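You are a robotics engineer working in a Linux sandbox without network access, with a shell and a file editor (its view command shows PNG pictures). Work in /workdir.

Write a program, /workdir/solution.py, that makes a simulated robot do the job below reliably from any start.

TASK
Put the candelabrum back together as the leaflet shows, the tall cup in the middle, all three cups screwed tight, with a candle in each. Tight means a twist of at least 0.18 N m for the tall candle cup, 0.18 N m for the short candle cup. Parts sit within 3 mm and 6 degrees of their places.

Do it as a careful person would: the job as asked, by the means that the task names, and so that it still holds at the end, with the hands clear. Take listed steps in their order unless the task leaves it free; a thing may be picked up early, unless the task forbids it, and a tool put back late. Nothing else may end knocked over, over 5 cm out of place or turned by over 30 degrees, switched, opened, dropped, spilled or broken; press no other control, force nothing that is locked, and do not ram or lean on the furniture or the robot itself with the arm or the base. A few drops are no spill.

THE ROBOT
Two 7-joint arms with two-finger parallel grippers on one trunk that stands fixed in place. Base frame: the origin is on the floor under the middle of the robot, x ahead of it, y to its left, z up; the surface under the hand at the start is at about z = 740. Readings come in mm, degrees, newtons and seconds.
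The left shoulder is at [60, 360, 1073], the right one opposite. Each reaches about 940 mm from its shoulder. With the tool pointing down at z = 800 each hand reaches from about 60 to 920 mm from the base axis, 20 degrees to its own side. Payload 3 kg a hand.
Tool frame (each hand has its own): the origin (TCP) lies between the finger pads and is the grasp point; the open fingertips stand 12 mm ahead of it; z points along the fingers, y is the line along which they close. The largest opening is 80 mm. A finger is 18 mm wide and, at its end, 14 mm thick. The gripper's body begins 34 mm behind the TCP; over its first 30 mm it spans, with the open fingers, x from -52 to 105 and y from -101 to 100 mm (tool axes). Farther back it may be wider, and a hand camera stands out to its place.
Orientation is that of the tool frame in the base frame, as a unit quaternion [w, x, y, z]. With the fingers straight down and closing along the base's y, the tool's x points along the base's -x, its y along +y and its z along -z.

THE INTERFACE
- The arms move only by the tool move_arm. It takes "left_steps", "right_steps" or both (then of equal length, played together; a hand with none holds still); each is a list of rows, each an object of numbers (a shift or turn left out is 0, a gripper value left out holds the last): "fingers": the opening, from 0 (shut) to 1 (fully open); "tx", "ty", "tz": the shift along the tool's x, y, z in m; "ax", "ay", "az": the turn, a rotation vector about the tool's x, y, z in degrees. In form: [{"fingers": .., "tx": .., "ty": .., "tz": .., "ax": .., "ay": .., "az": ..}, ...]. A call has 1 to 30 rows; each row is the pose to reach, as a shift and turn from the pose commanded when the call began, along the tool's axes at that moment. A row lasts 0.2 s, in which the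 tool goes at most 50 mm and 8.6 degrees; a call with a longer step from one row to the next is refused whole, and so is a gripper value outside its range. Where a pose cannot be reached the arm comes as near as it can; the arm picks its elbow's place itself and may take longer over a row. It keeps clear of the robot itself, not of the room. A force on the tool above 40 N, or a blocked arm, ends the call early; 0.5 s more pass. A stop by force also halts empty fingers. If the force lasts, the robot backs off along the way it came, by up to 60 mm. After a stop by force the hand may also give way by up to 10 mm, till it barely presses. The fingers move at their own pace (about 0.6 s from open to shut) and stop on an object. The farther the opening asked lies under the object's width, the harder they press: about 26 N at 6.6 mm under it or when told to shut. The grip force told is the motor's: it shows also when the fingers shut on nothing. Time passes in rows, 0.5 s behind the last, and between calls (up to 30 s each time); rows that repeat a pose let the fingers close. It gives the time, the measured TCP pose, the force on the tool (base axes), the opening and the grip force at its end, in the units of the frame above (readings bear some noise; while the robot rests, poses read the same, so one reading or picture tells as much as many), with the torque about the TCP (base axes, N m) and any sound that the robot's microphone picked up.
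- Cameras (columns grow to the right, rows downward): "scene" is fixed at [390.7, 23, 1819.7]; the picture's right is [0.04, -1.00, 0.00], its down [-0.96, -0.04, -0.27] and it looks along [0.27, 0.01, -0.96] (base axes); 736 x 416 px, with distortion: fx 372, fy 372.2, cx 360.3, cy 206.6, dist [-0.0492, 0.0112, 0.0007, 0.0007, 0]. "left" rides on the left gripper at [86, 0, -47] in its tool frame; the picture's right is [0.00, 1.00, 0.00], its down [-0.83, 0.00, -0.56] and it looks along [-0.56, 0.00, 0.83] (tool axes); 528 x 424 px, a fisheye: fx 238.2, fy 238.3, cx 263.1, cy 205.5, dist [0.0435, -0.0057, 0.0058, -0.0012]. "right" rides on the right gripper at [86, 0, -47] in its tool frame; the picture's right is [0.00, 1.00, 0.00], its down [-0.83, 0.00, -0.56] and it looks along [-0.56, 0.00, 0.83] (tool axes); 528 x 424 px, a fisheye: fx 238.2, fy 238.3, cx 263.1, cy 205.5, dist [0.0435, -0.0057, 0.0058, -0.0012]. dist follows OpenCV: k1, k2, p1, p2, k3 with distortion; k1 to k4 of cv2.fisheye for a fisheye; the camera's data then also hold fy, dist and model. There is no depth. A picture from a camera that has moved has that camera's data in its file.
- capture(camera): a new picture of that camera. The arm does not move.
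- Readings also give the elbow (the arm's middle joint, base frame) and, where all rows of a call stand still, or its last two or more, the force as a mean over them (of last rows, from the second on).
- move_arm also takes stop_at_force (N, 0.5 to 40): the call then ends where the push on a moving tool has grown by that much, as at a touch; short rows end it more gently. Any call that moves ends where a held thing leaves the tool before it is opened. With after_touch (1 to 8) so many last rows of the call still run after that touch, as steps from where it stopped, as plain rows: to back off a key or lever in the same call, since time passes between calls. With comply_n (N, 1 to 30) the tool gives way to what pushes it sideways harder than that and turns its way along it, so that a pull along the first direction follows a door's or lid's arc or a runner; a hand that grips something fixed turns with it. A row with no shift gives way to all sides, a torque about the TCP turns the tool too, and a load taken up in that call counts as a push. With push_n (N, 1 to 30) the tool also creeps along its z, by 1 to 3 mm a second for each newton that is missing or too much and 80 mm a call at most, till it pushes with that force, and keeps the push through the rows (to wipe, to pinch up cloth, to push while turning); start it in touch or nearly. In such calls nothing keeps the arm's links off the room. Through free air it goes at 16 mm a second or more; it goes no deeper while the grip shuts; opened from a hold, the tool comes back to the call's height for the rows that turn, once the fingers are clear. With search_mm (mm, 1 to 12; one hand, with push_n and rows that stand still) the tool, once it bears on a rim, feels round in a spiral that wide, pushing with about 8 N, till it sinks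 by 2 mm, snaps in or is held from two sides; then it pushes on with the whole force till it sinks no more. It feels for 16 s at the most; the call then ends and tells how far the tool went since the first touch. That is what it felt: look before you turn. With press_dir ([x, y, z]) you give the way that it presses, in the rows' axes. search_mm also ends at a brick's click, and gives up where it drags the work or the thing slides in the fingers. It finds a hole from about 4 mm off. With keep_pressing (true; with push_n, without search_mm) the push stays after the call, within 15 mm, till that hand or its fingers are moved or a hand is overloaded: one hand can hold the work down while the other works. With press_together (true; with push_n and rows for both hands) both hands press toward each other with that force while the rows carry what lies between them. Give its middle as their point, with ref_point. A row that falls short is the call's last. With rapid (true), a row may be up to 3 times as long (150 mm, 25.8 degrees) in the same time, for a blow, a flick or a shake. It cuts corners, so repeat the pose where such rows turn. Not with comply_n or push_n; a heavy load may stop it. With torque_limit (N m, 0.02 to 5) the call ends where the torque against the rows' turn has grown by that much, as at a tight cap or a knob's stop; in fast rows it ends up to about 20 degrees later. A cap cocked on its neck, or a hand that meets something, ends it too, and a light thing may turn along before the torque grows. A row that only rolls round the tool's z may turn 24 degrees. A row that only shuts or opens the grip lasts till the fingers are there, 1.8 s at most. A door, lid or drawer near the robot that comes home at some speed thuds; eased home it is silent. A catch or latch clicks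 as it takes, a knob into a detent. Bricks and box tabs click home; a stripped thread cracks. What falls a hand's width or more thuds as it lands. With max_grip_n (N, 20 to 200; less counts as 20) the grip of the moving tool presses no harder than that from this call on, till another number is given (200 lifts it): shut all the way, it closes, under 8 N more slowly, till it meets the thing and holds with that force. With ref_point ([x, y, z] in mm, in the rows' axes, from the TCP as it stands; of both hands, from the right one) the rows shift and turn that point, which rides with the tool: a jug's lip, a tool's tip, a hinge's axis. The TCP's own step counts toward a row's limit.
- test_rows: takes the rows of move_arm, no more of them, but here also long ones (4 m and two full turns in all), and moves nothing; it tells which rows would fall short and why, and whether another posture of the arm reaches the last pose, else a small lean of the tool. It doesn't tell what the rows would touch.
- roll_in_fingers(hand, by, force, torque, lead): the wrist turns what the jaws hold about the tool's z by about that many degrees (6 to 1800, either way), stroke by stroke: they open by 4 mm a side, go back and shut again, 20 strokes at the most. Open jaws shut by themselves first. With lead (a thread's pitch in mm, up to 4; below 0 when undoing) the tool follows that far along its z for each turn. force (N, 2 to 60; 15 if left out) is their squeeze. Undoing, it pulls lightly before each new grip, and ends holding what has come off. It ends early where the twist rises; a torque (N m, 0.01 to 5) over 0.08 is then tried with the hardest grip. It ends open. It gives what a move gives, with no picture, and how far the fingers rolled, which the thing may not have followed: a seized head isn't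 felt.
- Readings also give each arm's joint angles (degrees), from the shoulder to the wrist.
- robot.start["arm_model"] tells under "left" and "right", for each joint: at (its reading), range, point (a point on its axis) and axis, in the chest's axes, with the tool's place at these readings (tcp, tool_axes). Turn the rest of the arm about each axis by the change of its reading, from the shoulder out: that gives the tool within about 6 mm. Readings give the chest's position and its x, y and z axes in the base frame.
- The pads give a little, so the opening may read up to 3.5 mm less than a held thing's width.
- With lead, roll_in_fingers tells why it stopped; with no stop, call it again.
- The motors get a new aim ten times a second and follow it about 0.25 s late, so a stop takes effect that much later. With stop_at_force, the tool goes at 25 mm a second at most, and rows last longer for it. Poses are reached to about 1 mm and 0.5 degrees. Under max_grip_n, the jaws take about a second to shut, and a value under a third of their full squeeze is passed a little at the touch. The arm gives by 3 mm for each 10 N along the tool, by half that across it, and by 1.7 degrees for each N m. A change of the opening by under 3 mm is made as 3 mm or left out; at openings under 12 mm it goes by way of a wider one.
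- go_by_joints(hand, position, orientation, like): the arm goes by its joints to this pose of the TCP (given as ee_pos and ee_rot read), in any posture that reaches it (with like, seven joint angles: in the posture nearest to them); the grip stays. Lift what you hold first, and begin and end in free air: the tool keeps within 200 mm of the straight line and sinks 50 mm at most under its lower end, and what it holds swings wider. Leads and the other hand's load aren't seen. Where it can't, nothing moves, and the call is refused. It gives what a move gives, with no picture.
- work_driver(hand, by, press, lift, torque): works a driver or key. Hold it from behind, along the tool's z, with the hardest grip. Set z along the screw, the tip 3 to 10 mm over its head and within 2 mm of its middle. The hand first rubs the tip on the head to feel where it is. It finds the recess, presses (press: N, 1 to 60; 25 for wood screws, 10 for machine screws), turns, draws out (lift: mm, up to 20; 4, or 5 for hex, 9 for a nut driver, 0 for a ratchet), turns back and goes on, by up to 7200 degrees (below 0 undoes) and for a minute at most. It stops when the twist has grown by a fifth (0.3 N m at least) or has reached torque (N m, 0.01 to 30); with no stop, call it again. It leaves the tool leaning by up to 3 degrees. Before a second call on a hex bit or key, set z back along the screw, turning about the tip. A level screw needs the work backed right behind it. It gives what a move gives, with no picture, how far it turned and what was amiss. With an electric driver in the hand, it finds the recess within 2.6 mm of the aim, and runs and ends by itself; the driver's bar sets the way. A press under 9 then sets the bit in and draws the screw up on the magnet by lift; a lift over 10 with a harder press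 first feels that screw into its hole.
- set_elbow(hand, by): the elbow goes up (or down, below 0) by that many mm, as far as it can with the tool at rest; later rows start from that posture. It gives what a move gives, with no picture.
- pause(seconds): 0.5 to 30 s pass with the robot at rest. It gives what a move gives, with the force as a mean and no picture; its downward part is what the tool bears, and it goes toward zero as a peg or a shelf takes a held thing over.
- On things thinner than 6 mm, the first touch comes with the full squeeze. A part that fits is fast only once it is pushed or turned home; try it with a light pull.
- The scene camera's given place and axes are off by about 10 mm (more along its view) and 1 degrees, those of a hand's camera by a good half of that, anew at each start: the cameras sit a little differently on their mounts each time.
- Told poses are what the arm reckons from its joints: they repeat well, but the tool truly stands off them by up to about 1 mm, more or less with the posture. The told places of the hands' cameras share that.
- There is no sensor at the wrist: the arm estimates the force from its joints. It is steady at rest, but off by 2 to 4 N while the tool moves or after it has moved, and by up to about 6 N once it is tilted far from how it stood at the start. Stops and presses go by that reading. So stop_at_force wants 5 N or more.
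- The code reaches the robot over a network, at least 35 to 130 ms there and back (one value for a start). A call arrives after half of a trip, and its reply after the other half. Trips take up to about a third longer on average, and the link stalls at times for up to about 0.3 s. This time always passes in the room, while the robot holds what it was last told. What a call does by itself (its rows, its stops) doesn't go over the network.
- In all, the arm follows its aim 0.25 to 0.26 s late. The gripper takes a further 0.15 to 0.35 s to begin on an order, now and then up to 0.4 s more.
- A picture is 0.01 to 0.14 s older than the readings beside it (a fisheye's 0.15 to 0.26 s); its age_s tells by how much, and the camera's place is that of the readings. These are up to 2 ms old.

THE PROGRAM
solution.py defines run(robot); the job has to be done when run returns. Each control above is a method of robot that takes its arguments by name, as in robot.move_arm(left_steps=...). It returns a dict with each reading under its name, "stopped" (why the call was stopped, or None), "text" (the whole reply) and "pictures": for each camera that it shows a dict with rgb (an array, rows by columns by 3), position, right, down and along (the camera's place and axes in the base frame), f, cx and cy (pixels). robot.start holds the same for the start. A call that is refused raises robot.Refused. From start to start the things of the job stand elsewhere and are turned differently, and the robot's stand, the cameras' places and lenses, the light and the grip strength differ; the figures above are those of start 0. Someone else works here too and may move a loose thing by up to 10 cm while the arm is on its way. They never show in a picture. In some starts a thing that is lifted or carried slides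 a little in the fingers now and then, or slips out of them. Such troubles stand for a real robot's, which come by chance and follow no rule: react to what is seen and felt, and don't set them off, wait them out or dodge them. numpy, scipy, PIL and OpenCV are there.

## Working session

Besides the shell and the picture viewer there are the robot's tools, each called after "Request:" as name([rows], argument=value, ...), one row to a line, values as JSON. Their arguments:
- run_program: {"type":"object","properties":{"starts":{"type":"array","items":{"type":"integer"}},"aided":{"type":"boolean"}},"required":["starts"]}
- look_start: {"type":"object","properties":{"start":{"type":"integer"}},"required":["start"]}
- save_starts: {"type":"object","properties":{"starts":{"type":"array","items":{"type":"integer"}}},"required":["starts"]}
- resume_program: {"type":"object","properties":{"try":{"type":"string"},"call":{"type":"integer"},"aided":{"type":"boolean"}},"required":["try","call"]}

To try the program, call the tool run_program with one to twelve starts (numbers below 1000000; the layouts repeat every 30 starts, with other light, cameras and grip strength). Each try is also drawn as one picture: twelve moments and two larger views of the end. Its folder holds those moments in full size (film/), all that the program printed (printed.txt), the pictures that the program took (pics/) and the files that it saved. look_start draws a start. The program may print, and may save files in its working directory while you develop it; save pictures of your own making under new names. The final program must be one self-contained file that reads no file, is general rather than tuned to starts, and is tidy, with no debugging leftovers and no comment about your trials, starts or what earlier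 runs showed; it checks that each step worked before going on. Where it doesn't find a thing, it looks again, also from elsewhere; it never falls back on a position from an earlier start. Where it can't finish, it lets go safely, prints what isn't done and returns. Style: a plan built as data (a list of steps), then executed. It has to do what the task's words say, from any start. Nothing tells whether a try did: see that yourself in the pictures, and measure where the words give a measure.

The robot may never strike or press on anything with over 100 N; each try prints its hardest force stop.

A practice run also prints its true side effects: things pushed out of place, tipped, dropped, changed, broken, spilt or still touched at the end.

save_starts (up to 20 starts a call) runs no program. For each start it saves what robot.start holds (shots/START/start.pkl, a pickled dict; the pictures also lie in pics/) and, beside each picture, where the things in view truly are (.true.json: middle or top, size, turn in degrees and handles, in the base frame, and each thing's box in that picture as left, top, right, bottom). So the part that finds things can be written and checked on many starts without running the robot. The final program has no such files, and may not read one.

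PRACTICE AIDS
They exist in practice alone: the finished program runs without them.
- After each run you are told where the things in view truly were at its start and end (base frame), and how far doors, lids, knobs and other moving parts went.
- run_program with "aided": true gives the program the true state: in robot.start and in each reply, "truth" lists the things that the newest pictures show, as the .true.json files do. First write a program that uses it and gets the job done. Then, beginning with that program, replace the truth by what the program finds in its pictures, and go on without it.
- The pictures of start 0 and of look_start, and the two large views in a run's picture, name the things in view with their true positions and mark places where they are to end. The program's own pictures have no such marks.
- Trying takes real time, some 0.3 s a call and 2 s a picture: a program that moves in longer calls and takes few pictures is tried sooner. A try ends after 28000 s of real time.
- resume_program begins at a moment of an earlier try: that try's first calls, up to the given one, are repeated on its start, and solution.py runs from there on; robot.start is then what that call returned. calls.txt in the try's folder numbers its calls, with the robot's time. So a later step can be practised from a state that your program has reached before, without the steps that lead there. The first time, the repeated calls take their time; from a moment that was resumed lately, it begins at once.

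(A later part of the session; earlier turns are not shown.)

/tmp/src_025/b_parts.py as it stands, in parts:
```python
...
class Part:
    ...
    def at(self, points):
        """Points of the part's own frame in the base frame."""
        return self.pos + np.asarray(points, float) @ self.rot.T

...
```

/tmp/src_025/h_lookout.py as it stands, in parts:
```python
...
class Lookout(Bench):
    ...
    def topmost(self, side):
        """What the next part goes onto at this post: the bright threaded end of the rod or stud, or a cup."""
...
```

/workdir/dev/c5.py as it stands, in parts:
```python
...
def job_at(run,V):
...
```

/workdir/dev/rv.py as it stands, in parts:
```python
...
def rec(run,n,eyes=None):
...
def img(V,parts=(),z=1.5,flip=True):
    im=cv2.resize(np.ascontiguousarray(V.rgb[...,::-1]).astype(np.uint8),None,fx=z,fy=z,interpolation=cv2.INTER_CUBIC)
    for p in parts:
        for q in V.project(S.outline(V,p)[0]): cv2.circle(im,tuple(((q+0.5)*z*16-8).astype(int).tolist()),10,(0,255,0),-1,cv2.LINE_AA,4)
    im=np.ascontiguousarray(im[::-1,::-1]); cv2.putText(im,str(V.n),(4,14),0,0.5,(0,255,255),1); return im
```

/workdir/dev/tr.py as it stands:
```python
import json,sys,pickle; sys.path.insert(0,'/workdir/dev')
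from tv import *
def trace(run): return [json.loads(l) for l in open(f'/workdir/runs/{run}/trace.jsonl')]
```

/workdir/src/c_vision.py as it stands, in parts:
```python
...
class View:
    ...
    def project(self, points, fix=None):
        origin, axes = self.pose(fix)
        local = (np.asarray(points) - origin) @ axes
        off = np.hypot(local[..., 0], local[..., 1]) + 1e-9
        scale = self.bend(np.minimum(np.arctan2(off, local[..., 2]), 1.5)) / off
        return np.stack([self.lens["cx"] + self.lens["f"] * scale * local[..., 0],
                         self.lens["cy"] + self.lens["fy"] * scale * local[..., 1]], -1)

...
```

```bash
cd /workdir; cat dev/rv.py; for s in 129 100; do echo == $s; grep -n '"stopped": "' runs/026_start$s/trace.jsonl | python -c "
import sys,json
for l in sys.stdin:
    r=json.loads(l.split(':',1)[1]); print(r['n'],r['t'],r['call'],r['stopped'][:200],r['kw'])
"; done; tail -40 runs/026_start129/log.txt
```

```text
# recorded runs: views with the program's state
import sys; sys.path.insert(0,'/workdir/dev')
from tr import *
np.set_printoptions(precision=2,suppress=True,linewidth=170)
S=src()
K={k.name:k for k in (*S.INVENTORY,S.ROD)}; K['dinner candle']=S.CANDLE
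def numbers(run): return [int(f[-8:-4]) for f in sorted(glob.glob(f'/workdir/runs/{run}/v0*.pkl'))]
def rec(run,n,eyes=None):
    v=pickle.load(open(f'/workdir/runs/{run}/v{n:04d}.pkl','rb')); s=pickle.load(open(f'/workdir/runs/{run}/s{n:04d}.pkl','rb'))
    if eyes: eye=eyes[v['hand']]
    else: eye=S.Eye(); eye.fix=s['fix']; eye.tint=s['tint']
    R=qmat(v['rot']); P=np.array(v['pos']); load=None
    if s['hold']: load=S.Part(K[s['hold'][0]],P+R@s['hold'][1],R@s['hold'][2],'held')
    V=S.View(eye,v['pic'],P,R,v['opening'],load); V.truth=v['truth']; V.state=s; V.n=n; V.hand=v['hand']
    V.parts=[S.Part(K[a],b,c,d) for a,b,c,d in s['parts']]
    return V
def img(V,parts=(),z=1.5,flip=True):
    im=cv2.resize(np.ascontiguousarray(V.rgb[...,::-1]).astype(np.uint8),None,fx=z,fy=z,interpolation=cv2.INTER_CUBIC)
    for p in parts:
        for q in V.project(S.outline(V,p)[0]): cv2.circle(im,tuple(((q+0.5)*z*16-8).astype(int).tolist()),10,(0,255,0),-1,cv2.LINE_AA,4)
    im=np.ascontiguousarray(im[::-1,::-1]); cv2.putText(im,str(V.n),(4,14),0,0.5,(0,255,255),1); return im
== 129
41 93.0 move_arm stopped in row 7 (left hand): the force on the tool changed by as much as was asked; the commanded pose now lies on the row's line, as far along as the tool got {'left_steps': [14, {'tx': -0.0006527643449443074, 'ty': 0.00014863187592900346, 'tz': 0.049199999999999924, 'ax': -2.9238934479503425e-05, 'ay': 0.01834040957283119, 'az': 0.18268579040184196}], 'stop_at_force': 6}
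42 98.6 move_arm stopped in row 3 (left hand): it sank and bears again, or is held from two sides; the commanded pose is now the measured one {'left_steps': [3, {}], 'push_n': 6, 'search_mm': 3, 'press_dir': [0.0, 0.0, 1.0]}
86 173.0 move_arm stopped in row 4 (left hand): the force on the tool changed by as much as was asked; the commanded pose now lies on the row's line, as far along as the tool got {'left_steps': [14, {'tx': -0.0003246044884824308, 'ty': 0.0004867561139643303, 'tz': 0.04829964725510627, 'ax': -0.27770770619326, 'ay': 0.18104943549200914, 'az': 0.28896094600393685}], 'stop_at_force': 6}
87 178.6 move_arm stopped in row 3 (left hand): the force on the tool passed its limit at 40 N (the readings are from after the stop); the commanded pose is now the measured one {'left_steps': [3, {}], 'push_n': 6, 'search_mm': 3, 'press_dir': [-0.0011732139466557408, -0.0016189153267310902, 0.9999980013391028]}
101 204.4 move_arm stopped in row 7 (left hand): the force on the tool changed by as much as was asked; the commanded pose now lies on the row's line, as far along as the tool got {'left_steps': [14, {'tx': 0.0001538419940241624, 'ty': 5.959415508177045e-05, 'tz': 0.04930045249543115, 'ax': -0.32416524948631514, 'ay': -0.06477149002679615, 'az': -0.005697002608309774}], 'stop_at_force': 6}
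102 209.4 move_arm stopped in row 3 (left hand): it sank and bears again, or is held from two sides; the commanded pose is now the measured one {'left_steps': [3, {}], 'push_n': 6, 'search_mm': 3, 'press_dir': [-8.002336682310946e-06, -0.005657652034394044, 0.9999839953266353]}
== 100
81 167.4 move_arm stopped in row 8 (left hand): the force on the tool changed by as much as was asked; the commanded pose now lies on the row's line, as far along as the tool got {'left_steps': [15, {'tx': -0.00011499930678798056, 'ty': 0.0007266074964051798, 'tz': 0.052399717757235585, 'ax': -0.012304475602665404, 'ay': -0.11393383301952137, 'az': -0.18813905007841503}], 'stop_at_force': 6}
82 173.4 move_arm stopped in row 3 (left hand): the force on the tool passed its limit at 40 N (the readings are from after the stop); the commanded pose is now the measured one {'left_steps': [3, {}], 'push_n': 6, 'search_mm': 3, 'press_dir': [-0.001987727681307661, 0.00021996986412861437, 0.9999980002739625]}
96 196.0 move_arm stopped in row 8 (left hand): the force on the tool changed by as much as was asked; the commanded pose now lies on the row's line, as far along as the tool got {'left_steps': [14, {'tx': 0.00026728542785990877, 'ty': -0.00013702193741210345, 'tz': 0.04899916543769321, 'ax': 0.0783090967268522, 'ay': 0.17539289422194868, 'az': 0.32336821240597957}], 'stop_at_force': 6}
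97 203.9 move_arm stopped in row 3 (left hand): it sank and bears again, or is held from two sides; the commanded pose is now the measured one {'left_steps': [3, {}], 'push_n': 6, 'search_mm': 3, 'press_dir': [-0.00123977064243115, 0.007902538030464363, 0.9999680059189049]}
111 255.8 move_arm stopped in row 5 (left hand): the force on the tool changed by as much as was asked; the commanded pose now lies on the row's line, as far along as the tool got {'left_steps': [5, {'tx': 0.002364607441807025, 'ty': -0.00019689955559644258, 'tz': 0.011664786339199033, 'ax': -0.10096423920213599, 'ay': 0.003860070301400137, 'az': 0.5120011436572609}], 'stop_at_force': 5}
138 320.9 move_arm stopped in row 8 (left hand): the force on the tool changed by as much as was asked; the commanded pose now lies on the row's line, as far along as the tool got {'left_steps': [12, {'tx': -0.0003346337078377243, 'ty': -0.00011529137410961967, 'tz': 0.04139889669979837, 'ax': 0.14852799622500482, 'ay': -0.2683679072339817, 'az': 0.283906343079859}], 'stop_at_force': 6}
139 324.3 move_arm stopped in row 3 (left hand): it sank and bears again, or is held from two sides; the commanded pose is now the measured one {'left_steps': [3, {}], 'push_n': 6, 'search_mm': 3, 'press_dir': [-0.0036382354558039368, -0.002598739611288526, 0.9999900048476491]}
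155 351.3 move_arm stopped in row 4 (left hand): the force on the tool changed by as much as was asked; the commanded pose now lies on the row's line, as far along as the tool got {'left_steps': [7, {'tx': 0.0046384998317770855, 'ty': -0.0006009412756545595, 'tz': 0.022421569081620553, 'ax': 0.44150908274352024, 'ay': -0.15476303553915902, 'az': -0.12851043256761097}], 'stop_at_force': 6}
156 355.3 move_arm stopped in row 3 (left hand): it sank and bears again, or is held from two sides; the commanded pose is now the measured one {'left_steps': [3, {}], 'push_n': 6, 'search_mm': 3, 'press_dir': [0.21072441774095704, 0.004638852239442451, 0.9775345010881382]}
170 395.2 move_arm stopped in row 5 (left hand): the force on the tool changed by as much as was asked; the commanded pose now lies on the row's line, as far along as the tool got {'left_steps': [5, {'tx': 0.006910045744432866, 'ty': -0.00016945385737580622, 'tz': 0.009090130756521564, 'ax': 0.2817649954000772, 'ay': 0.06352772824727035, 'az': 0.07748715200608289}], 'stop_at_force': 5}
198 519.0 roll_in_fingers the twist at the wrist rose to the torque asked for {'hand': 'left', 'by': 720, 'force': 25, 'torque': 0.25, 'lead': 1.25}
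230 559.4 move_arm stopped in row 7 (left hand): the force on the tool changed by as much as was asked; the commanded pose now lies on the row's line, as far along as the tool got {'left_steps': [7, {'tx': -0.0004531449889678675, 'ty': -0.00019637636799735978, 'tz': 0.021597031429713122, 'ax': 0.010666766694442399, 'ay': -0.34613152519171503, 'az': -0.026117536382871957}], 'stop_at_force': 6}
245 584.2 move_arm stopped in row 7 (left hand): the force on the tool changed by as much as was asked; the commanded pose now lies on the row's line, as far along as the tool got {'left_steps': [7, {'tx': -3.5251846881568194e-05, 'ty': -0.0004374432652537864, 'tz': 0.02180131110405963, 'ax': -0.15809992827644795, 'ay': -0.18909893998240787, 'az': -0.42716494466671184}], 'stop_at_force': 6}
261 609.1 move_arm stopped in row 5 (left hand): the force on the tool changed by as much as was asked; the commanded pose now lies on the row's line, as far along as the tool got {'left_steps': [5, {'tx': 0.0001498075408110281, 'ty': 0.00040492313872995955, 'tz': 0.014500356173568143, 'ax': -0.01745615317399749, 'ay': -0.30042037522749787, 'az': 0.1984986762278573}], 'stop_at_force': 6}
276 712.3 roll_in_fingers the twist at the wrist rose to the torque asked for {'hand': 'left', 'by': 720, 'force': 25, 'torque': 0.25, 'lead': 1.25}
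304 746.3 move_arm stopped in row 4 (left hand): the force on the tool changed by as much as was asked; the commanded pose now lies on the row's line, as far along as the tool got {'left_steps': [5, {'tx': 0.0008581500771021493, 'ty': 0.0005836670593104322, 'tz': 0.014064923393119337, 'ax': -0.0019353927626280033, 'ay': -0.02219326233143932, 'az': 0.0010700008787684007}], 'stop_at_force': 6}
305 749.4 move_arm stopped in row 3 (left hand): it sank and bears again, or is held from two sides; the commanded pose is now the measured one {'left_steps': [3, {}], 'push_n': 6, 'search_mm': 3, 'press_dir': [0.01166131198259303, 3.399799411834669e-05, 0.9999320040117635]}
320 854.1 roll_in_fingers the twist at the wrist rose to the torque asked for {'hand': 'left', 'by': 720, 'force': 25, 'torque': 0.25, 'lead': 1.25}
379 946.8 move_arm stopped in row 4 (right hand): the force on the tool changed by as much as was asked; the commanded pose now lies on the row's line, as far along as the tool got {'right_steps': [8, {'tx': 0.010325175912173981, 'ty': 0.00011726593921054236, 'tz': 0.023627618637597814, 'ax': 0.006557550192245482, 'ay': 0.027753463752392044, 'az': 0.2786660202833936}], 'stop_at_force': 6}
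380 958.5 move_arm stopped in row 3 (right hand): it sank and bears again, or is held from two sides; the commanded pose is now the measured one {'right_steps': [3, {}], 'push_n': 6, 'search_mm': 3, 'press_dir': [0.4036593241586973, -0.006394120128682179, 0.9148870232151748]}
[67 t=139]    lower [500.7, 410.1, 756.9, -60.0, 12.0] 10 -> -0.69
[68 t=141] mount left put the ruby glass ball (middle) [454.5, 276.1, 935.2, -57.1, 12.3]
[70 t=145]    aim view 0 -> [455.2, 274.9, 919.0]
[72 t=150]    lower [454.4, 276.1, 889.2, -57.1, 12.3] 6 -> 0.00
[75 t=153]    is_seated ruby glass ball@[455.2, 274.9, 835.0] view -> True
[75 t=153] pick left beaded collar@[681.8, 5.4, 740.0] [681.8, 5.4, 753.5, -75.0, 0.0]
[79 t=160]    put loose beaded collar@[681.8, 5.4, 740.0] -> beaded collar@[681.6, 7.5, 740.0] [0. 0. 1.]
[81 t=163]    lower [681.6, 7.5, 753.5, -75.0, 0.0] 10 -> -0.60
[82 t=165] mount left put the beaded collar (middle) [455.2, 274.8, 931.9, -72.1, 0.0]
[84 t=170]    aim view 0 -> [455.1, 274.6, 919.0]
[86 t=173]    lower [455.1, 274.5, 889.9, -72.1, 0.0] 6 -> 41.30
[90 t=181]    is_seated beaded collar@[455.1, 274.6, 863.0] view -> True
[90 t=181] pick left cross arm@[769.6, 426.6, 740.0] [769.6, 426.6, 753.5, -68.5, 0.0]
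[96 t=194]    lower [769.1, 426.5, 753.5, -68.4, 0.0] 10 -> -0.30
[97 t=195] mount left put the cross arm (middle) [455.1, 274.7, 932.2, -90.0, 0.1]
[99 t=200]    hold changed cross arm@[-0.1, 0.0, 13.2] cross arm@[-0.1, -0.2, 13.2] [ 0.   0.  -0.1]
[99 t=200]    aim view 0 -> [454.3, 274.6, 919.0]
[101 t=204]    lower [454.5, 274.7, 889.2, -90.0, 0.1] 6 -> 27.90
[105 t=212]    follow_swing view -> 0.00
[105 t=212]    is_seated cross arm@[454.3, 274.6, 873.0] view -> True
[105 t=212] pick left spool neck@[466.7, 475.0, 740.0] [466.1, 474.1, 755.9, 60.0, 12.0]
[109 t=221]    follow_swing view -> 0.00
[111 t=223]    follow_swing view -> 0.00
[111 t=223]    put lost spool neck@[466.7, 475.0, 740.0] -> spool neck@[492.9, 493.7, 740.0] [0. 0. 1.]
[111 t=223]   !! pick Upset the spool neck isn't where it was
[112 t=224] pick left spool neck@[492.9, 493.7, 740.0] [492.4, 492.8, 755.9, 60.0, 12.0]
[114 t=227]    follow_swing view -> 0.00
[114 t=227]    put lost spool neck@[492.9, 493.7, 740.0] -> spool neck@[527.6, 517.6, 740.0] [0. 0. 1.]
[114 t=227]   !! pick Upset the spool neck isn't where it was
[117 t=234]    put lost marble base@[454.3, 274.6, 740.0] -> marble base@[456.4, 274.7, 740.0] [0. 0. 1.]
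[117 t=234]    put lost candle@[588.6, 249.0, 740.0] -> candle@[588.1, 249.0, 740.0] [0. 0. 1.]
[117 t=234]    put lost spool neck@[527.6, 517.6, 740.0] -> spool neck@[527.5, 517.3, 740.0] [0. 0. 1.]
[117 t=234]    put lost tall candle cup@[708.7, 246.7, 751.9] -> tall candle cup@[709.3, 246.9, 751.9] [-0.09  0.99  0.1 ]
[117 t=234]    put lost short candle cup@[648.9, -68.6, 740.0] -> short candle cup@[647.9, -65.4, 740.0] [0. 0. 1.]
[117 t=234]    put lost short candle cup@[541.8, 130.0, 740.0] -> short candle cup@[542.2, 129.9, 740.0] [0. 0. 1.]
[117 t=234]    put lost candle@[536.4, 43.1, 740.0] -> candle@[536.4, 44.0, 740.0] [0. 0. 1.]
[117 t=234]    put lost drip pan@[432.7, 80.3, 740.0] -> drip pan@[433.9, 81.9, 740.0] [0. 0. 1.]
[117 t=234]    put lost drip pan@[576.9, -152.2, 740.0] -> drip pan@[578.5, -152.5, 740.0] [0. 0. 1.]
[124 t=248]    put lost drip pan@[678.2, 133.0, 740.0] -> drip pan@[677.4, 133.3, 740.0] [0. 0. 1.]
[139 t=279]    put lost candle@[786.2, -219.7, 740.0] -> candle@[785.5, -219.9, 740.0] [0. 0. 1.]
```

View /workdir/runs/026_start129/film.png

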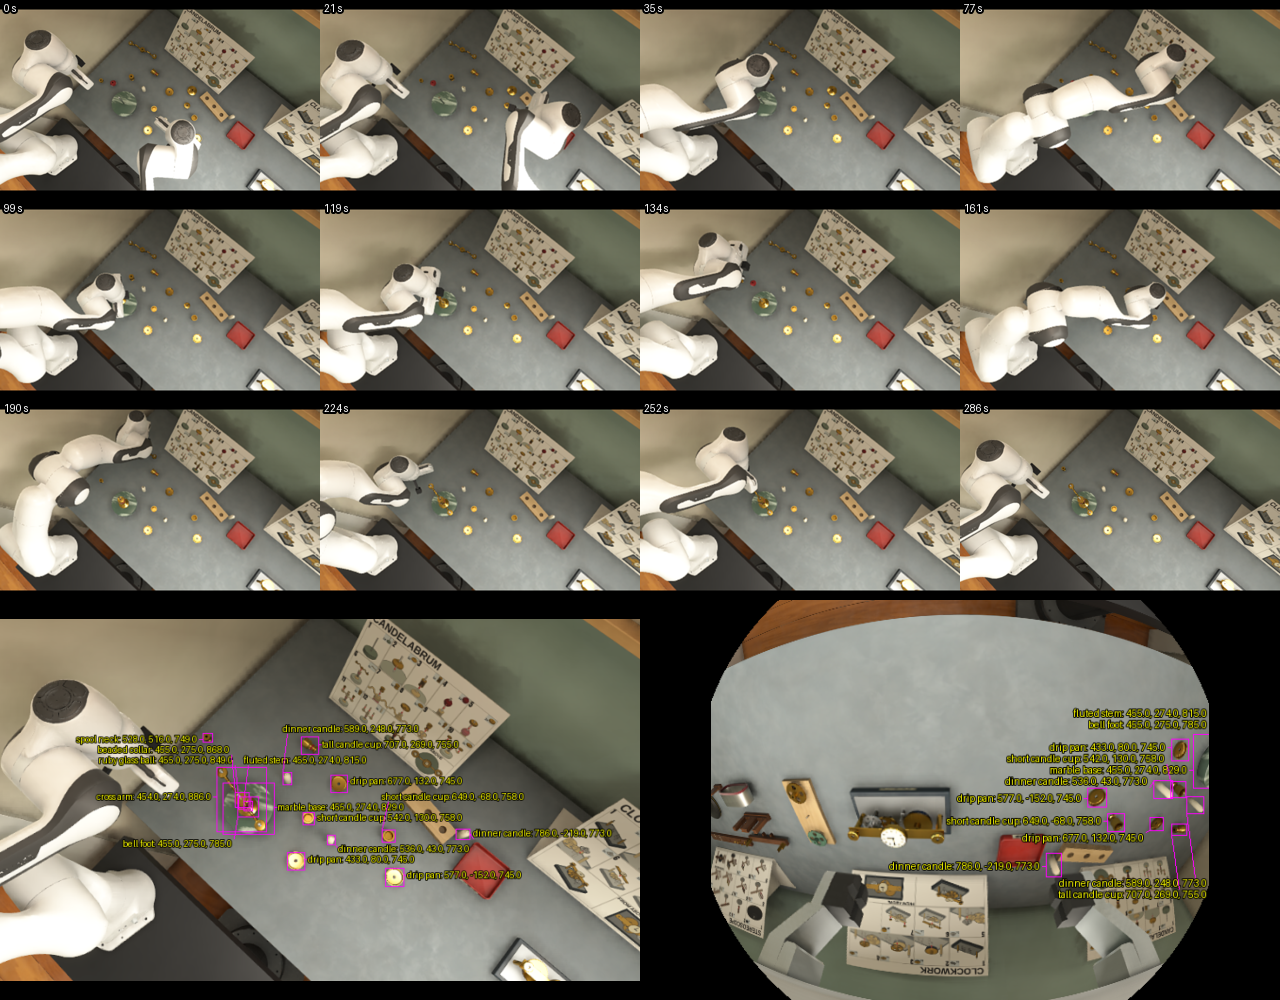

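```bash
cd /workdir; cat dev/stuck.py dev/shut.py dev/c5.py; /tmp/py dev/stuck.py 026_start129 139 "spool neck"
```

```text
from rv import *
from c5 import job_at
import why, top
why.S=S; top.S=S
def report(J,p,hands=None):
    for h in hands or J.hands:
        for poses in S.grasp_sets(p):
            o=S.opening_for(S.hold_of(p,poses[0]))
            res=[(min((why.culprit(J,h,S.raised(g,l),o,J.standing(p),p) for l in (0,16,40)),key=lambda c:c[0]),g[3]) for g in poses]
            b=max(res,key=lambda e:e[0][0]); print('   ',h.name,poses[0][4],round(b[1]),b[0])
if __name__=='__main__':
    run,n,name=sys.argv[1],int(sys.argv[2]),sys.argv[3]
    V=rec(run,n); J,h=job_at(run,V); J.st=0
    for p in J.which('lost'): p.state='loose'
    p=min((p for p in J.which('loose') if name in p.kind.name),key=lambda p:S.apart(p.pos,J.base.pos))
    print(p.pos,list(J.grasps(p))[:3]); report(J,p); mont([top.top(J,0.9)],1)
# for each pick of the dry run: could the part be taken if someone moved it?
import sys; sys.path.insert(0,'/workdir/dev')
from fake import *
class Moved(Dry):
    def pick(s,h,p,g):
        if p is not s.base and p not in s.tested:
            s.tested.add(p); keep=p.pos; w=s.wanted
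            for _ in range(3):
                for _ in range(30):
                    q=S.replace(p,pos=keep+s.rng.uniform(30,100)*S.heading(s.rng.uniform(0,360)))
                    if all(S.gap_between(q,o)>8 for o in s.which('loose') if o is not p) and s.room.lookup(s.room.edge,q.at(q.kind.points)).min()>8: break
                p.pos=q.pos; s.wanted=None; s.count+=1
                if not any(s.grasps(p)) and not s.blockers(p,()):
                    print('  ',s.st,p.kind.name,p.middle[:2].round(),'base',s.base.pos[:2].round(),s.cross_arm().state,'bare table ok' if any(s.grasps(p,[])) else 'NOT EVEN BARE',flush=True)
                    pickle.dump((s.st,s.parts.index(p),[(q.pos,q.rot,q.state) for q in s.parts],s.swing),open(f'/workdir/out/shut/{s.st}_{s.parts.index(p)}_{int(p.pos[0])}.pkl','wb'))
            p.pos=keep; s.wanted=w
        super().pick(h,p,g)
for st in map(int,sys.argv[1:]):
    r=Fake(st); J=r.J=Moved(r); J.T=true_parts(S,truth(st)); J.st=st; J.log=[]; J.pics=0; J.tested=set(); J.rng=np.random.default_rng(st); J.count=0
    J.work(); print(st,'tested',J.count,flush=True)
# replays look/aim/is_seated on recorded views, with the true swing disturbed
import sys; sys.path.insert(0,'/workdir/dev')
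from rv import *
import re
class R: pass
def job_at(run,V):
    r=R(); r.start=pickle.load(open(f'/workdir/runs/{run}/start.pkl','rb')); J=S.Job(r)
    J.room=S.Room.__new__(S.Room); J.room.__dict__.update(pickle.load(open(f'/workdir/runs/{run}/room.pkl','rb')))
    J.swing=V.state['swing']
    for p,q in zip(J.parts,V.parts): p.pos,p.rot,p.state,p.moves=q.pos,q.rot,q.state,1
    for p in sorted(J.parts[:-1],key=lambda p:p.pos[2]):
        if p.state=='fitted': J.seats[p]=(int(round((p.pos-J.base.pos)@S.heading(J.swing)/85)),p.pos[2]-740)
    h=getattr(J,V.hand); h.eye=V.eye; h.look=lambda:V
    return J,h
if __name__=='__main__':
  for run in sys.argv[1:]:
    log=open(f'/workdir/runs/{run}/log.txt').read()
    for n in numbers(run)[12:]:
        V=rec(run,n); J,h=job_at(run,V); t={t['name']:t for t in V.truth}; out=''
        if J.which('lost'): continue
        if J.cross_arm().state=='fitted' and 'cross arm' in t:
            J.swing+=S.wrap(2*(t['cross arm']['yaw']-J.swing))/2; J.swing+=[0,4,-5,12,-25][n%5]; J.arrange()
            e0=S.wrap(2*(t['cross arm']['yaw']-J.swing))/2
        t0=time.time()
        try: J.look(h)
        except S.Upset as e: out+=f' [{e}]'
        if J.cross_arm().state=='fitted' and 'cross arm' in t: out+=f" swing err {e0:.0f}->{S.wrap(2*(t['cross arm']['yaw']-J.swing))/2:.1f} d={S.apart(J.base.pos,V.pose()[0]):.0f}"
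        m=re.search(rf'\[{n} t=\d+\]    aim view (-?\d)',log)
        if m:
            try: a=J.aim(V,int(m[1])); out+=f' aim{m[1]} {a}'
            except S.Upset as e: out+=f' AIM {e}'
        m=re.search(rf'\[{n} t=\d+\]    is_seated ([a-z ]+)@(\[.*\])',log)
        if m:
            p=min((p for p in J.which('fitted') if p.kind.name==m[1]),key=lambda p:np.linalg.norm(p.pos-eval(m[2])))
            lo=S.replace(p); res=[J.is_seated(p,V)]; p.pos=p.pos-9*S.UP; res.append(J.is_seated(p,V)); out+=f' seated {m[1]} {[bool(x) for x in res]}'
        if out: print(run[-2:],n,f'{time.time()-t0:.1f}s',out,flush=True)
[527.5 517.3 740. ] []
    left 0.0 75 (-2, 'room', 'palm(0, 0, -130)', [527.0, 517.0, 886.0])
    left 12.0 75 (-9, 'cross arm', 'link2')
    left -12.0 -45 (-26, 'room', 'palm(13, 90, -45)', [589.0, 583.0, 803.0])
    left 24.0 30 (-35, 'room', 'palm(-13, 90, -45)', [475.0, 591.0, 803.0])
    left -24.0 -60 (-17, 'cross arm', 'link2')
    left -35.0 -90 (0, 'room', 'palm(97, -7, -66)', [520.0, 556.0, 866.0])
    left -30.0 -90 (-9, 'room', 'palm(97, -7, -66)', [520.0, 566.0, 862.0])
    left -47.0 -45 (-6, 'cross arm', 'link2')
    right 0.0 -270 (-100, 'reach [ 62. 150.   5.  33.  -6. 196. 331.]')
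    right 12.0 -270 (-100, 'reach [ 61. 145.  10.  33.   1. 172. 339.]')
    right -12.0 -270 (-100, 'reach [ 63. 140.  25.  40. -65. 191. 291.]')
    right 24.0 -270 (-100, 'reach [ 59. 129.  34.  33. -19. 137. 335.]')
    right -24.0 -270 (-100, 'reach [ 64. 139.  40.  36. -99. 187. 275.]')
    right -35.0 -270 (-100, 'reach [  65.  140.   52.   34. -121.  184.  268.]')
    right -30.0 -270 (-100, 'reach [  65.  139.   47.   35. -113.  186.  268.]')
    right -47.0 -270 (-100, 'reach [  66.  141.   64.   33. -139.  182.  265.]')
```

```bash
cd /workdir; grep -n -B4 -A6 "isn't to be seen" runs/026_start124/log.txt | cut -c1-170 | head -120; grep surveyed runs/026_start*/log.txt
```

```text
46-[86 t=179] pick left cross arm@[779.8, 405.3, 740.0] [779.8, 405.3, 753.5, 106.6, 0.0]
47-[92 t=193]    lower [779.0, 404.4, 753.5, 106.7, 0.0] 10 -> -0.20
48-[93 t=194] mount left put the cross arm (middle) [642.7, 219.6, 932.3, 88.4, 0.2]
49-[95 t=199]    hold changed cross arm@[-0.1, 0.0, 13.3] cross arm@[-0.1, 0.4, 13.3] [-0.  0. -0.]
50:[95 t=199]   !! aim Upset the end of the post isn't to be seen
51:[95 t=199]   !! mount Upset the end of the post isn't to be seen
52-[110 t=232]    put lost marble base@[642.7, 219.7, 740.0] -> marble base@[643.8, 220.0, 740.0] [0. 0. 1.]
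53-[110 t=232] mount left put the cross arm (middle) [644.1, 219.8, 932.3, 88.4, 0.2]
54-[112 t=235]    hold changed cross arm@[-0.1, 0.4, 13.3] cross arm@[-0.1, 0.4, 13.3] [-0. -0.  0.]
55:[112 t=235]   !! aim Upset the end of the post isn't to be seen
56:[112 t=235]   !! mount Upset the end of the post isn't to be seen
57-[127 t=268]    put lost marble base@[643.8, 220.0, 740.0] -> marble base@[641.7, 220.9, 740.0] [0. 0. 1.]
58-[127 t=268] mount left put the cross arm (middle) [642.1, 220.7, 932.3, 88.4, 0.2]
59-[129 t=271]    hold changed cross arm@[-0.1, 0.4, 13.3] cross arm@[-0.1, 0.3, 13.3] [ 0. -0.  0.]
60:[129 t=271]   !! aim Upset the end of the post isn't to be seen
61:[129 t=271]   !! mount Upset the end of the post isn't to be seen
62-[144 t=304]    put lost marble base@[641.7, 220.9, 740.0] -> marble base@[643.6, 220.2, 740.0] [0. 0. 1.]
63-[144 t=304] mount left put the cross arm (middle) [643.9, 220.0, 932.3, 88.4, 0.2]
64-[146 t=308]    hold changed cross arm@[-0.1, 0.3, 13.3] cross arm@[-0.1, 0.4, 13.3] [ 0. -0.  0.]
65:[146 t=308]   !! aim Upset the end of the post isn't to be seen
66:[146 t=308]   !! mount Upset the end of the post isn't to be seen
67-[162 t=343]    put lost marble base@[643.6, 220.2, 740.0] -> marble base@[643.0, 220.5, 740.0] [0. 0. 1.]
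68-[162 t=343] mount left put the cross arm (middle) [643.5, 220.4, 932.3, 88.4, 0.2]
69-[164 t=346]    hold changed cross arm@[-0.1, 0.4, 13.3] cross arm@[-1.2, 0.3, 15.8] [-0.   1.1 -0.3]
70:[164 t=346]   !! aim Upset the end of the post isn't to be seen
71:[164 t=346]   !! mount Upset the end of the post isn't to be seen
72-[179 t=379]    put lost marble base@[643.0, 220.5, 740.0] -> marble base@[644.0, 220.5, 740.0] [0. 0. 1.]
73-[179 t=379] mount left put the cross arm (middle) [644.2, 218.9, 934.7, 88.1, 1.3]
74-[181 t=382]    hold changed cross arm@[-1.2, 0.3, 15.8] cross arm@[-2.5, 0.2, 19.0] [0.  0.3 0.1]
75-[181 t=382]    put loose marble base@[644.0, 220.5, 740.0] -> marble base@[642.6, 219.7, 740.0] [0. 0. 1.]
76-[181 t=382]    aim view 0 -> [642.6, 219.7, 919.0]
77-[183 t=388]    lower [642.7, 216.7, 890.9, 88.1, 1.6] 6 -> 1.46
runs/026_start100/log.txt:[28 t=52] surveyed [ 3.14 -1.82  0.7   0.67  0.66  0.26] [ 3.13 -4.4  -5.04  0.17 -0.33  0.51]
runs/026_start115/log.txt:[28 t=51] surveyed [ 2.12  0.38  2.17 -0.58 -0.08  0.46] [-0.73 -0.45 -4.49 -0.02 -0.42  0.09]
runs/026_start124/log.txt:[28 t=51] surveyed [ 5.44  4.93  2.05 -0.5  -0.18  0.2 ] [-5.46  2.01  3.15 -0.28  0.31 -0.8 ]
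runs/026_start129/log.txt:[30 t=53] surveyed [-5.69  4.62 -1.14  0.7   0.48  0.43] [ 1.77  1.69 11.91  0.22 -0.34  0.26]
```

```bash
cd /workdir; cp out/a.png out/top129.png; cat > /tmp/a.py <<'E'
from rv import *
from c5 import job_at
ims=[]
for run,n in (('026_start124',95),('026_start124',146),('026_start124',164),('026_start124',181)):
    V=rec(run,n); J,h=job_at(run,V); t=J.topmost(0)
    im=img(V,[t],z=4); c=V.project(t.at((0,0,175))[None])[0]; x,y=im.shape[1]-int(c[0]*4),im.shape[0]-int(c[1]*4)
    ims.append(im[max(0,y-250):y+250,max(0,x-300):x+300])
cv2.imwrite('out/a.png',np.vstack([np.hstack(ims[:2]),np.hstack(ims[2:])]))
E
/tmp/py /tmp/a.py; grep -n -B2 -A3 "isn't to be seen" runs/026_start115/log.txt | cut -c1-170; cat src/c_vision.py
```

```text
35-[63 t=131] mount left put the fluted stem (middle) [769.3, 109.6, 954.8, 40.7, 24.3]
36-[67 t=138]    hold changed fluted stem@[13.1, 0.0, 33.4] fluted stem@[13.1, 0.1, 33.4] [-0.  0.  0.]
37:[67 t=138]   !! aim Upset the end of the post isn't to be seen
38:[67 t=138]   !! mount Upset the end of the post isn't to be seen
39-[70 t=144]    put lost marble base@[770.6, 110.8, 740.0] -> marble base@[771.0, 110.8, 740.0] [0. 0. 1.]
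40-[70 t=144] mount left put the fluted stem (middle) [769.3, 111.3, 954.8, -19.3, 24.3]
41-[72 t=147]    hold changed fluted stem@[13.1, 0.1, 33.4] fluted stem@[13.1, 0.2, 33.4] [-0.  0. -0.]
# ---------------------------------------------------------------- pictures

def finger_boxes(opening):
    """Both fingers as boxes (low corner, high corner) in the tool frame."""
    boxes = []
    for side in (1, -1):
        for half, inner, outer, back, front in ((9, 0, 14, -8, 12), (10, 4, 21, -20, -8),
                                                (11, 8, 27, -34, -20)):
            low, high = sorted((side * (opening / 2 + inner), side * (opening / 2 + outer)))
            boxes.append(((-half, low, back), (half, high, front)))
    return boxes


PALM_BOX = ((-24, -102, -92), (24, 102, -34))
MOUNT = np.array([86.0, 0.0, -47.0])        # where a camera is meant to sit in the tool frame


class Eye:
    """A hand camera's own errors: of its place on the mount and of its colours."""

    def __init__(self):
        self.fix = np.zeros(6)      # shift and turn, in the camera's axes
        self.tint = None            # the table's colour as this camera shows it
        self.sightings = []         # (view, mark, height, pixel), to calibrate on


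class View:
    """One picture of a hand camera."""

    def __init__(self, eye, picture, tool_pos, tool_rot, opening, load=None):
        self.eye, self.lens, self.load = eye, picture, load
        self.rgb = np.asarray(picture["rgb"], np.float32)
        self.told_pos = tool_pos + tool_rot @ MOUNT
        self.told_axes = np.array([picture[k] for k in ("right", "down", "along")], float).T
        self.tool_pos, self.tool_rot, self.opening = tool_pos, tool_rot, opening
        self.maps = {}

    def pose(self, fix=None):
        fix = self.eye.fix if fix is None else fix
        return self.told_pos + self.told_axes @ fix[:3], self.told_axes @ turn(fix[3:])

    def bend(self, angle):
        k, square = self.lens["dist"], angle * angle
        return angle * (1 + square * (k[0] + square * (k[1] + square * (k[2] + square * k[3]))))

    def project(self, points, fix=None):
        origin, axes = self.pose(fix)
        local = (np.asarray(points) - origin) @ axes
        off = np.hypot(local[..., 0], local[..., 1]) + 1e-9
        scale = self.bend(np.minimum(np.arctan2(off, local[..., 2]), 1.5)) / off
        return np.stack([self.lens["cx"] + self.lens["f"] * scale * local[..., 0],
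                         self.lens["cy"] + self.lens["fy"] * scale * local[..., 1]], -1)

    def rays(self, pixels):
        x = (pixels[..., 0] - self.lens["cx"]) / self.lens["f"]
        y = (pixels[..., 1] - self.lens["cy"]) / self.lens["fy"]
        off = np.hypot(x, y) + 1e-9
        angle = off
        for _ in range(5):
            angle = angle * off / self.bend(angle)
        local = np.stack([x / off * np.sin(angle), y / off * np.sin(angle), np.cos(angle)], -1)
        return local @ self.pose()[1].T

    def on_level(self, pixel, z):
        origin, ray = self.pose()[0], self.rays(np.asarray(pixel, float))
        return origin + ray * (z - origin[2]) / min(ray[2], -1e-3)

    def scale(self, point):
        """Pixels to the mm at this point."""
        return self.lens["f"] / np.linalg.norm(point - self.pose()[0])

    def usable(self):
        """Where the picture shows the room, and not the gripper, its load or the lens's rim."""
        if "usable" not in self.maps:
            rows, columns = self.rgb.shape[:2]
            pixels = np.dstack(np.meshgrid(np.arange(0.5, columns, 2), np.arange(0.5, rows, 2)))
            rays = self.rays(pixels)
            free = rays @ self.pose()[1][:, 2] > np.cos(1.03)
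            origin = (self.pose()[0] - self.tool_pos) @ self.tool_rot
            inverse = 1.0 / (rays @ self.tool_rot + 1e-9)
            for low, high in finger_boxes(self.opening) + [PALM_BOX]:
                a, b = (np.array(low) - origin) * inverse, (np.array(high) - origin) * inverse
                free &= np.minimum(a, b).max(-1).clip(0) > np.maximum(a, b).min(-1)
            free = cv2.erode(free.astype(np.uint8), disc(2), borderValue=0)
            free = cv2.resize(free, (columns, rows), interpolation=cv2.INTER_NEAREST)
            self.maps["usable"] = free & (1 - self.cover([self.load], 6)) if self.load else free
        return self.maps["usable"]

    def shows(self, points):
        return sample(self.usable(), self.project(points)) > 0

    def overlooks(self, point, within=310.0):
        """Whether the camera looks down on this point steeply enough to judge what is there."""
        origin = self.pose()[0]
        return apart(origin, point) < min(within, 1.7 * (origin[2] - point[2]))

    def table_pixels(self, far=860):
        grid = np.mgrid[380:far:10, -300:520:10, TABLE:TABLE + 1].reshape(3, -1).T
        return self.project(grid[self.shows(grid)])

    def table_tint(self):
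        logs = np.log(sample(self.rgb, self.table_pixels()) + 4)
        return np.median(logs - logs.mean(1, keepdims=True), 0)

    def tones(self):
        """Yellowness, greenness and brightness as log ratios; the table's hue is zero."""
        if "tones" not in self.maps:
            red, green, blue = cv2.split(np.log(cv2.GaussianBlur(self.rgb, (0, 0), 0.7) + 4)
                                         - self.eye.tint.astype(np.float32))
            self.maps["tones"] = red - blue, green - (red + blue) / 2, (red + green + blue) / 3
        return self.maps["tones"]

    def warmth(self):
        """Yellowness with the part taken out that comes from shade; the table's is zero."""
        if "warmth" not in self.maps:
            yellow, green, bright = self.tones()
            warm = yellow + 0.14 * bright
            tones = sample(cv2.merge([yellow, green, warm]), self.table_pixels(far=1000))
            bare = tones[(np.abs(tones[:, :2]) < (0.15, 0.05)).all(1), 2]
            self.maps["warmth"] = warm - np.median(bare if len(bare) else warm)
        return self.maps["warmth"]

    def likeness(self, stuff):
        """A map that drops by about 1 where a thing of this stuff ends."""
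        if stuff not in self.maps:
            yellow, green, bright = self.tones()
            if stuff == "brass":
                like = ramp(yellow, 0.35, 0.8) * ramp(green + 0.15 * yellow, -0.12, 0.02)
                # Where the lamp glares on it, brass is white, with pale and dark seams.
                glare = ramp(self.rgb[..., 0], 205, 232)
                pale = np.maximum(glare, ramp(self.warmth(), 0.11, 0.32))
                pale = cv2.morphologyEx(pale, cv2.MORPH_CLOSE, disc(2))
                like = np.maximum(like, np.minimum(pale, cv2.dilate(glare, disc(7))))
            elif stuff == "ruby":
                like = ramp(-green, 0.08, 0.3)
            elif stuff == "wax":
                like = ramp(self.warmth(), 0.02, 0.2) - ramp(self.warmth(), 0.33, 0.48) + bright / 2
            elif stuff == "marble":
                like = green.clip(-0.05, 0.2) / 0.1 + yellow.clip(-0.1, 0.2) / 0.3
            else:
                like = -bright / 0.5 - yellow
            self.maps[stuff] = like.astype(np.float32)
        return self.maps[stuff]

    def colours(self):
        """Linear colours with the hue stressed, in which edges are pinned down."""
        if "colours" not in self.maps:
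            red, green, blue = cv2.split(cv2.GaussianBlur(self.rgb, (0, 0), 0.6)
                                         * np.exp(-self.eye.tint).astype(np.float32))
            self.maps["colours"] = cv2.merge([red - blue, 1.5 * (green - (red + blue) / 2),
                                              (red + green + blue) / 6])
        return self.maps["colours"]

    def specks(self, stuff):
        """A mask of the pixels that look like this stuff."""
        if (stuff, "specks") not in self.maps:
            yellow, green, _ = self.tones()
            if stuff == "wax":
                mask = opened(np.abs(self.warmth() - 0.25) < 0.14, 1)
            elif stuff == "marble":
                mask = opened((cv2.GaussianBlur(green, (0, 0), 2.0) > 0.045) & (yellow < 0.3), 2)
                mask = cv2.morphologyEx(mask.astype(np.uint8), cv2.MORPH_CLOSE, disc(7)) > 0
            else:
                mask = self.likeness(stuff) > 0.5
            self.maps[stuff, "specks"] = mask
        return self.maps[stuff, "specks"]

    def patches(self, stuff):
        """A mask of what may be a part of this stuff. Wax is told from paper by being narrow."""
        if (stuff, "patches") not in self.maps:
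            mask = self.specks(stuff)
            if stuff == "wax":
                width = min(32, int(16 * self.scale(self.on_level((self.lens["cx"], 120), TABLE + 50))) + 3)
                mask = opened(mask & ~opened(ndimage.binary_fill_holes(mask), width), 2)
            self.maps[stuff, "patches"] = ndimage.binary_fill_holes(mask).astype(np.uint8)
        return self.maps[stuff, "patches"] * self.usable()

    def votes(self, stuff, hidden):
        """A map with 1 where this stuff shows, -1 where something else does and 0 where it can't be told."""
        return np.where(self.specks(stuff), 1, -1) * self.usable() * (hidden == 0)

    def cover(self, parts, grow=0):
        """A mask of where these parts show."""
        mask = np.zeros(self.rgb.shape[:2], np.uint8)
        for part in parts:
            draw(mask, [self.project(part.at(piece)) for piece in part.kind.slices])
        return cv2.dilate(mask, disc(grow)) if grow else mask


def sample(image, pixels):
    """The image at these pixels; zero outside it."""
    flat = np.ascontiguousarray(pixels, np.float32).reshape(-1, 2)
    if not len(flat):
        return np.zeros(pixels.shape[:-1] + image.shape[2:], image.dtype)
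    padded = np.resize(flat, (-(-len(flat) // 256), 256, 2))
    values = cv2.remap(image, padded, None, cv2.INTER_LINEAR).reshape(-1, *image.shape[2:])
    return values[:len(flat)].reshape(pixels.shape[:-1] + image.shape[2:])


def draw(mask, pieces):
    for pixels in pieces:
        cv2.fillConvexPoly(mask, cv2.convexHull(np.round(pixels * 16).astype(np.int32)), 1, shift=4)


# ---------------------------------------------------------------- fitting outlines

def outline(view, part):
    """Points on the part that bound it in this view, with their outward normals in the picture."""
    points = part.at(part.kind.points)
    pixels = view.project(points)
    corner = pixels.min(0) - 3
    size = pixels.max(0) + 3 - corner
    zoom = float(np.clip(400 / size.max(), 2, 8))
    mask = np.zeros(np.ceil(size[::-1] * zoom).astype(int), np.uint8)
    cuts = np.cumsum([len(piece) for piece in part.kind.slices])[:-1]
    draw(mask, np.split((pixels - corner) * zoom, cuts))
    line = max(cv2.findContours(mask, cv2.RETR_EXTERNAL, cv2.CHAIN_APPROX_NONE)[0], key=len)
    line = ndimage.gaussian_filter1d(line[:, 0] / zoom + corner, 0.5 * zoom, axis=0, mode="wrap")
    way = np.roll(line, -int(zoom), 0) - np.roll(line, int(zoom), 0)
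    every = max(int(1.5 * zoom), len(line) // 160)
    line, way = line[::every], way[::every]
    normals = way[:, ::-1] * (-1, 1) / (np.linalg.norm(way, axis=1, keepdims=True) + 1e-9)
    origin = view.pose()[0]
    nearest = np.linalg.norm(line[:, None] - pixels[None, ::2], axis=2).argmin(1) * 2
    depth = np.linalg.norm(points[nearest] - origin, axis=1, keepdims=True)
    return origin + view.rays(line) * depth, normals


def hole_outline(view, part):
    radius, height = part.kind.hole
    points = part.at(ring(radius, (0, 0, height)))
    pixels = view.project(points)
    way = np.roll(pixels, -1, 0) - np.roll(pixels, 1, 0)
    normals = way[:, ::-1] * (-1, 1) / (np.linalg.norm(way, axis=1, keepdims=True) + 1e-9)
    return points, normals * np.sign(((pixels - pixels.mean(0)) * normals).sum())


def find_edges(view, stuff, pixels, normals, reach):
    """How far out along each normal the stuff's edge lies, and how clear it is (0 to 1)."""
    steps = np.arange(-reach - 1.5, reach + 1.6, 0.5)
    spots = pixels[:, None] + normals[:, None] * steps[:, None]
    colours = sample(view.colours(), spots)
    sharp = np.linalg.norm(colours[:, 4:-2] - colours[:, 2:-4], axis=2)
    if stuff == "steel":
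        clear = ramp(np.linalg.norm(colours[:, 6:] - colours[:, :-6], axis=2), 2, 12)
    else:
        like = sample(view.likeness(stuff), spots)
        clear = ramp(like[:, :-6] - like[:, 6:], 0.1, 0.7)
    steps = steps[3:-3]
    merit = clear * sharp
    best = (merit * np.exp(-0.7 * (steps / reach) ** 2)).argmax(1)
    near = np.abs(steps - steps[best, None]) < 1.1
    weights = near * merit ** 2 + 1e-9
    return (weights * steps).sum(1) / weights.sum(1), clear[np.arange(len(best)), best]


def measure(view, part, reach, hidden=None):
    """Outline points, normals, edge offsets and clearness for what this view shows of the part."""
    lines = [(part.kind.stuff, *outline(view, part))]
    if part.kind.hole and (part.state != "fitted" or part.kind in CUPS):
        toward = view.pose()[0] - part.middle
        facing = part.rot[:, 2] @ toward / np.linalg.norm(toward)
        if facing * part.kind.hole[0] * view.scale(part.middle) > 3.0:
            lines.append(("hole", *hole_outline(view, part)))
    found = []
    for stuff, points, normals in lines:
        pixels = view.project(points)
        keep = sample(view.usable(), pixels) > 0
        if hidden is not None and stuff != "hole":
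            keep &= sample(hidden, pixels + normals) == 0
        found.append((points[keep], normals[keep],
                      *find_edges(view, stuff, pixels[keep], normals[keep], reach)))
    return [np.concatenate(column) for column in zip(*found)]


def shifts(*ways, doubt=30.0):
    """Freedoms of a fit: (shift and turn for one unit, how many units it may be off)."""
    return [(np.r_[way, 0, 0, 0], doubt) for way in ways]


def turns(*axes, doubt=30.0):
    return [(np.r_[0, 0, 0, axis], doubt) for axis in axes]


def on_table(part):
    """The freedoms of a part that rests on the table."""
    round_from_above = part.stands and not part.kind.extra
    return shifts((1, 0, 0), (0, 1, 0)) + ([] if round_from_above else turns(UP))


def fit(part, views, freedoms=None, reaches=(8, 4, 2), hidden=None):
    """Moves a copy of the part till its outline lies on the pictures' edges.

    Returns the copy and the share of its visible outline that the pictures bear out.
    """
    freedoms = freedoms or on_table(part)
    ways = np.array([way for way, _ in freedoms], float)
    stiffness = np.diag([doubt ** -2.0 for _, doubt in freedoms])
    hidden = hidden or {}
    moved = np.zeros(len(ways))
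    for reach in reaches:
        slopes, offsets, weights = [], [], []
        for view in views:
            points, normals, offset, clear = measure(view, part, reach, hidden.get(view))
            flows = ways[:, None, :3] + np.cross(np.radians(ways[:, None, 3:]), points - part.middle)
            change = (view.project(points + 0.1 * flows) - view.project(points)) / 0.1
            slopes.append((change * normals).sum(2).T)
            offsets.append(offset)
            weights.append(clear)
        slopes, offsets, weights = map(np.concatenate, (slopes, offsets, weights))
        if len(offsets) < 12:
            return part, 0.0
        step = np.zeros(len(ways))
        for spread in reach * np.array([1.0, 0.6, 0.4, 0.3, 0.3]):
            trust = weights / (1 + ((offsets - slopes @ step) / spread) ** 2) ** 2
            step = np.linalg.solve(slopes.T @ (trust[:, None] * slopes) + stiffness,
                                   slopes.T @ (trust * offsets) - stiffness @ moved)
        moved += step
        shift, spin = step @ ways[:, :3], turn(step @ ways[:, 3:])
        part = replace(part, pos=part.middle + shift + spin @ (part.pos - part.middle),
                       rot=spin @ part.rot)
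    return part, float(np.mean(weights * np.exp(-((offsets - slopes @ step) / 1.2) ** 2)))


def blobs(view, stuff, known=()):
    """Patches of this stuff that no known part explains.

    Each is (middle pixel, area in pixels, the two pixels at the ends of its long axis).
    """
    mask = view.patches(stuff) & (1 - view.cover(known, 2))
    count, labels, stats, middles = cv2.connectedComponentsWithStats(mask)
    found = []
    for index in range(1, count):
        if stats[index, cv2.CC_STAT_AREA] >= 40:
            pixels = np.argwhere(labels == index)[:, ::-1] - middles[index]
            spread, axes = np.linalg.eigh(pixels.T @ pixels / len(pixels))
            half = axes[:, 1] * np.sqrt(spread[1])
            found.append((middles[index], len(pixels), (middles[index] - half, middles[index] + half)))
    return found


def seeing(views, part):
    """The views that show the part well."""
    points = part.at(part.kind.points[::7])
    return [view for view in views
            if view.shows(points).mean() > 0.8 and view.overlooks(part.middle, np.inf)]


def candidates(lost, views, known):
    """Poses in which these lost parts of one kind may rest in the views, as (support, part)."""
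    kind, tilts = lost[0].kind, {tilt for part in lost for tilt in part.tilts}
    guesses = [(1.0, replace(part)) for part in lost if not part.tumbled]
    for view in views:
        for middle, area, ends in blobs(view, kind.stuff, known):
            for tilt in tilts:
                z = resting(kind, (0, 0), 0, tilt).middle[2]
                place = view.on_level(middle, z)
                if not (280 < place[0] < 1050 and -480 < place[1] < 750):
                    continue
                yaw = yaw_of(view.on_level(ends[1], z) - view.on_level(ends[0], z))
                for way in ((yaw, yaw + 180) if 0 < tilt < 180 else (yaw if kind.extra else 0,)):
                    part = resting(kind, place, way, tilt)
                    misfit = abs(np.log(area / (view.cover([part]).sum() + 1.0)))
                    if misfit < 0.75:
                        guesses.append((misfit, part))
    tried, found = [], []
    hidden = {view: view.cover(known, 1) for view in views}
    for _, part in sorted(guesses, key=lambda guess: guess[0]):
        if any(apart(part.middle, other.middle) < 0.4 * kind.radius + 4
               and part.rot[:, 2] @ other.rot[:, 2] > 0.9 for other in tried):
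            continue
        tried.append(part)
        good = seeing(views, part)
        if len(good) >= min(2, len(views)):
            part, support = fit(part, good, reaches=(12, 6, 3, 2) if kind is BASE else (6, 3, 2),
                                hidden=hidden)
            found.append((support, part))
            tried.append(part)
    return found


# ---------------------------------------------------------------- calibrating

def calibrate(eye, free_heights=False):
    """Finds the camera's true place on the hand from marks that it saw from several poses."""
    sightings = eye.sightings
    marks = {mark: index for index, mark in enumerate({s[1]: 0 for s in sightings})}
    which = np.array([marks[s[1]] for s in sightings])
    heights = np.array([s[2] for s in sightings])
    pixels = np.array([s[3] for s in sightings])
    groups = {view: np.array([s[0] is view for s in sightings]) for view, *_ in sightings}
    places = np.array([view.on_level(pixel, z) for view, _, z, pixel in sightings])
    doubts = np.array([np.hypot(0.3, 0.3 * s[0].scale(p)) for s, p in zip(sightings, places)])
    first = np.array([places[which == index].mean(0) for index in range(len(marks))])
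    first[:, 2] = 0.0

    def errors(values):
        fix, spots = values[:6], values[6:].reshape(-1, 3)
        points = spots[which] + heights[:, None] * UP
        seen = np.empty_like(pixels)
        for view, group in groups.items():
            seen[group] = view.project(points[group], fix)
        return np.r_[((seen - pixels) / doubts[:, None]).ravel(), fix / (8, 8, 8, 1, 1, 1),
                     spots[:, 2] / (6.0 if free_heights else 0.2)]

    eye.fix = least_squares(errors, np.r_[eye.fix, first.ravel()], loss="cauchy", f_scale=2.0,
                            max_nfev=25).x[:6]
    for view in groups:
        view.maps.clear()


def calibrate_roughly(eye, views):
    """A first calibration on the middles of small brass patches."""
    marks = []
    for view in views:
        for middle, area, _ in blobs(view, "brass"):
            place = view.on_level(middle, TABLE + 12)
            size = np.sqrt(area) / view.scale(place)
            whole = view.shows(place + ring(0.8 * size, (0, 0, 0), count=12)).all()
            if whole and 14 < size < 60:
                mark = next((m for m in marks if apart(m[0][0], place) < 22), None)
                if mark is None:
                    marks.append([(place, view, middle)])
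                else:
                    mark.append((place, view, middle))
    eye.sightings = [(view, index, TABLE + 12, pixel) for index, mark in enumerate(marks)
                     if len(mark) >= 3 for _, view, pixel in mark]
    if len(eye.sightings) >= 9:
        calibrate(eye, free_heights=True)
    eye.sightings = []


def note_sighting(view, part, hidden):
    """Keeps the pixel at which this view shows the part, for calibrating."""
    seen, support = fit(part, [view], reaches=(4, 2, 2), hidden={view: hidden})
    if support > 0.6:
        view.eye.sightings.append((view, (part, part.moves), seen.middle[2], view.project(seen.middle)))
```

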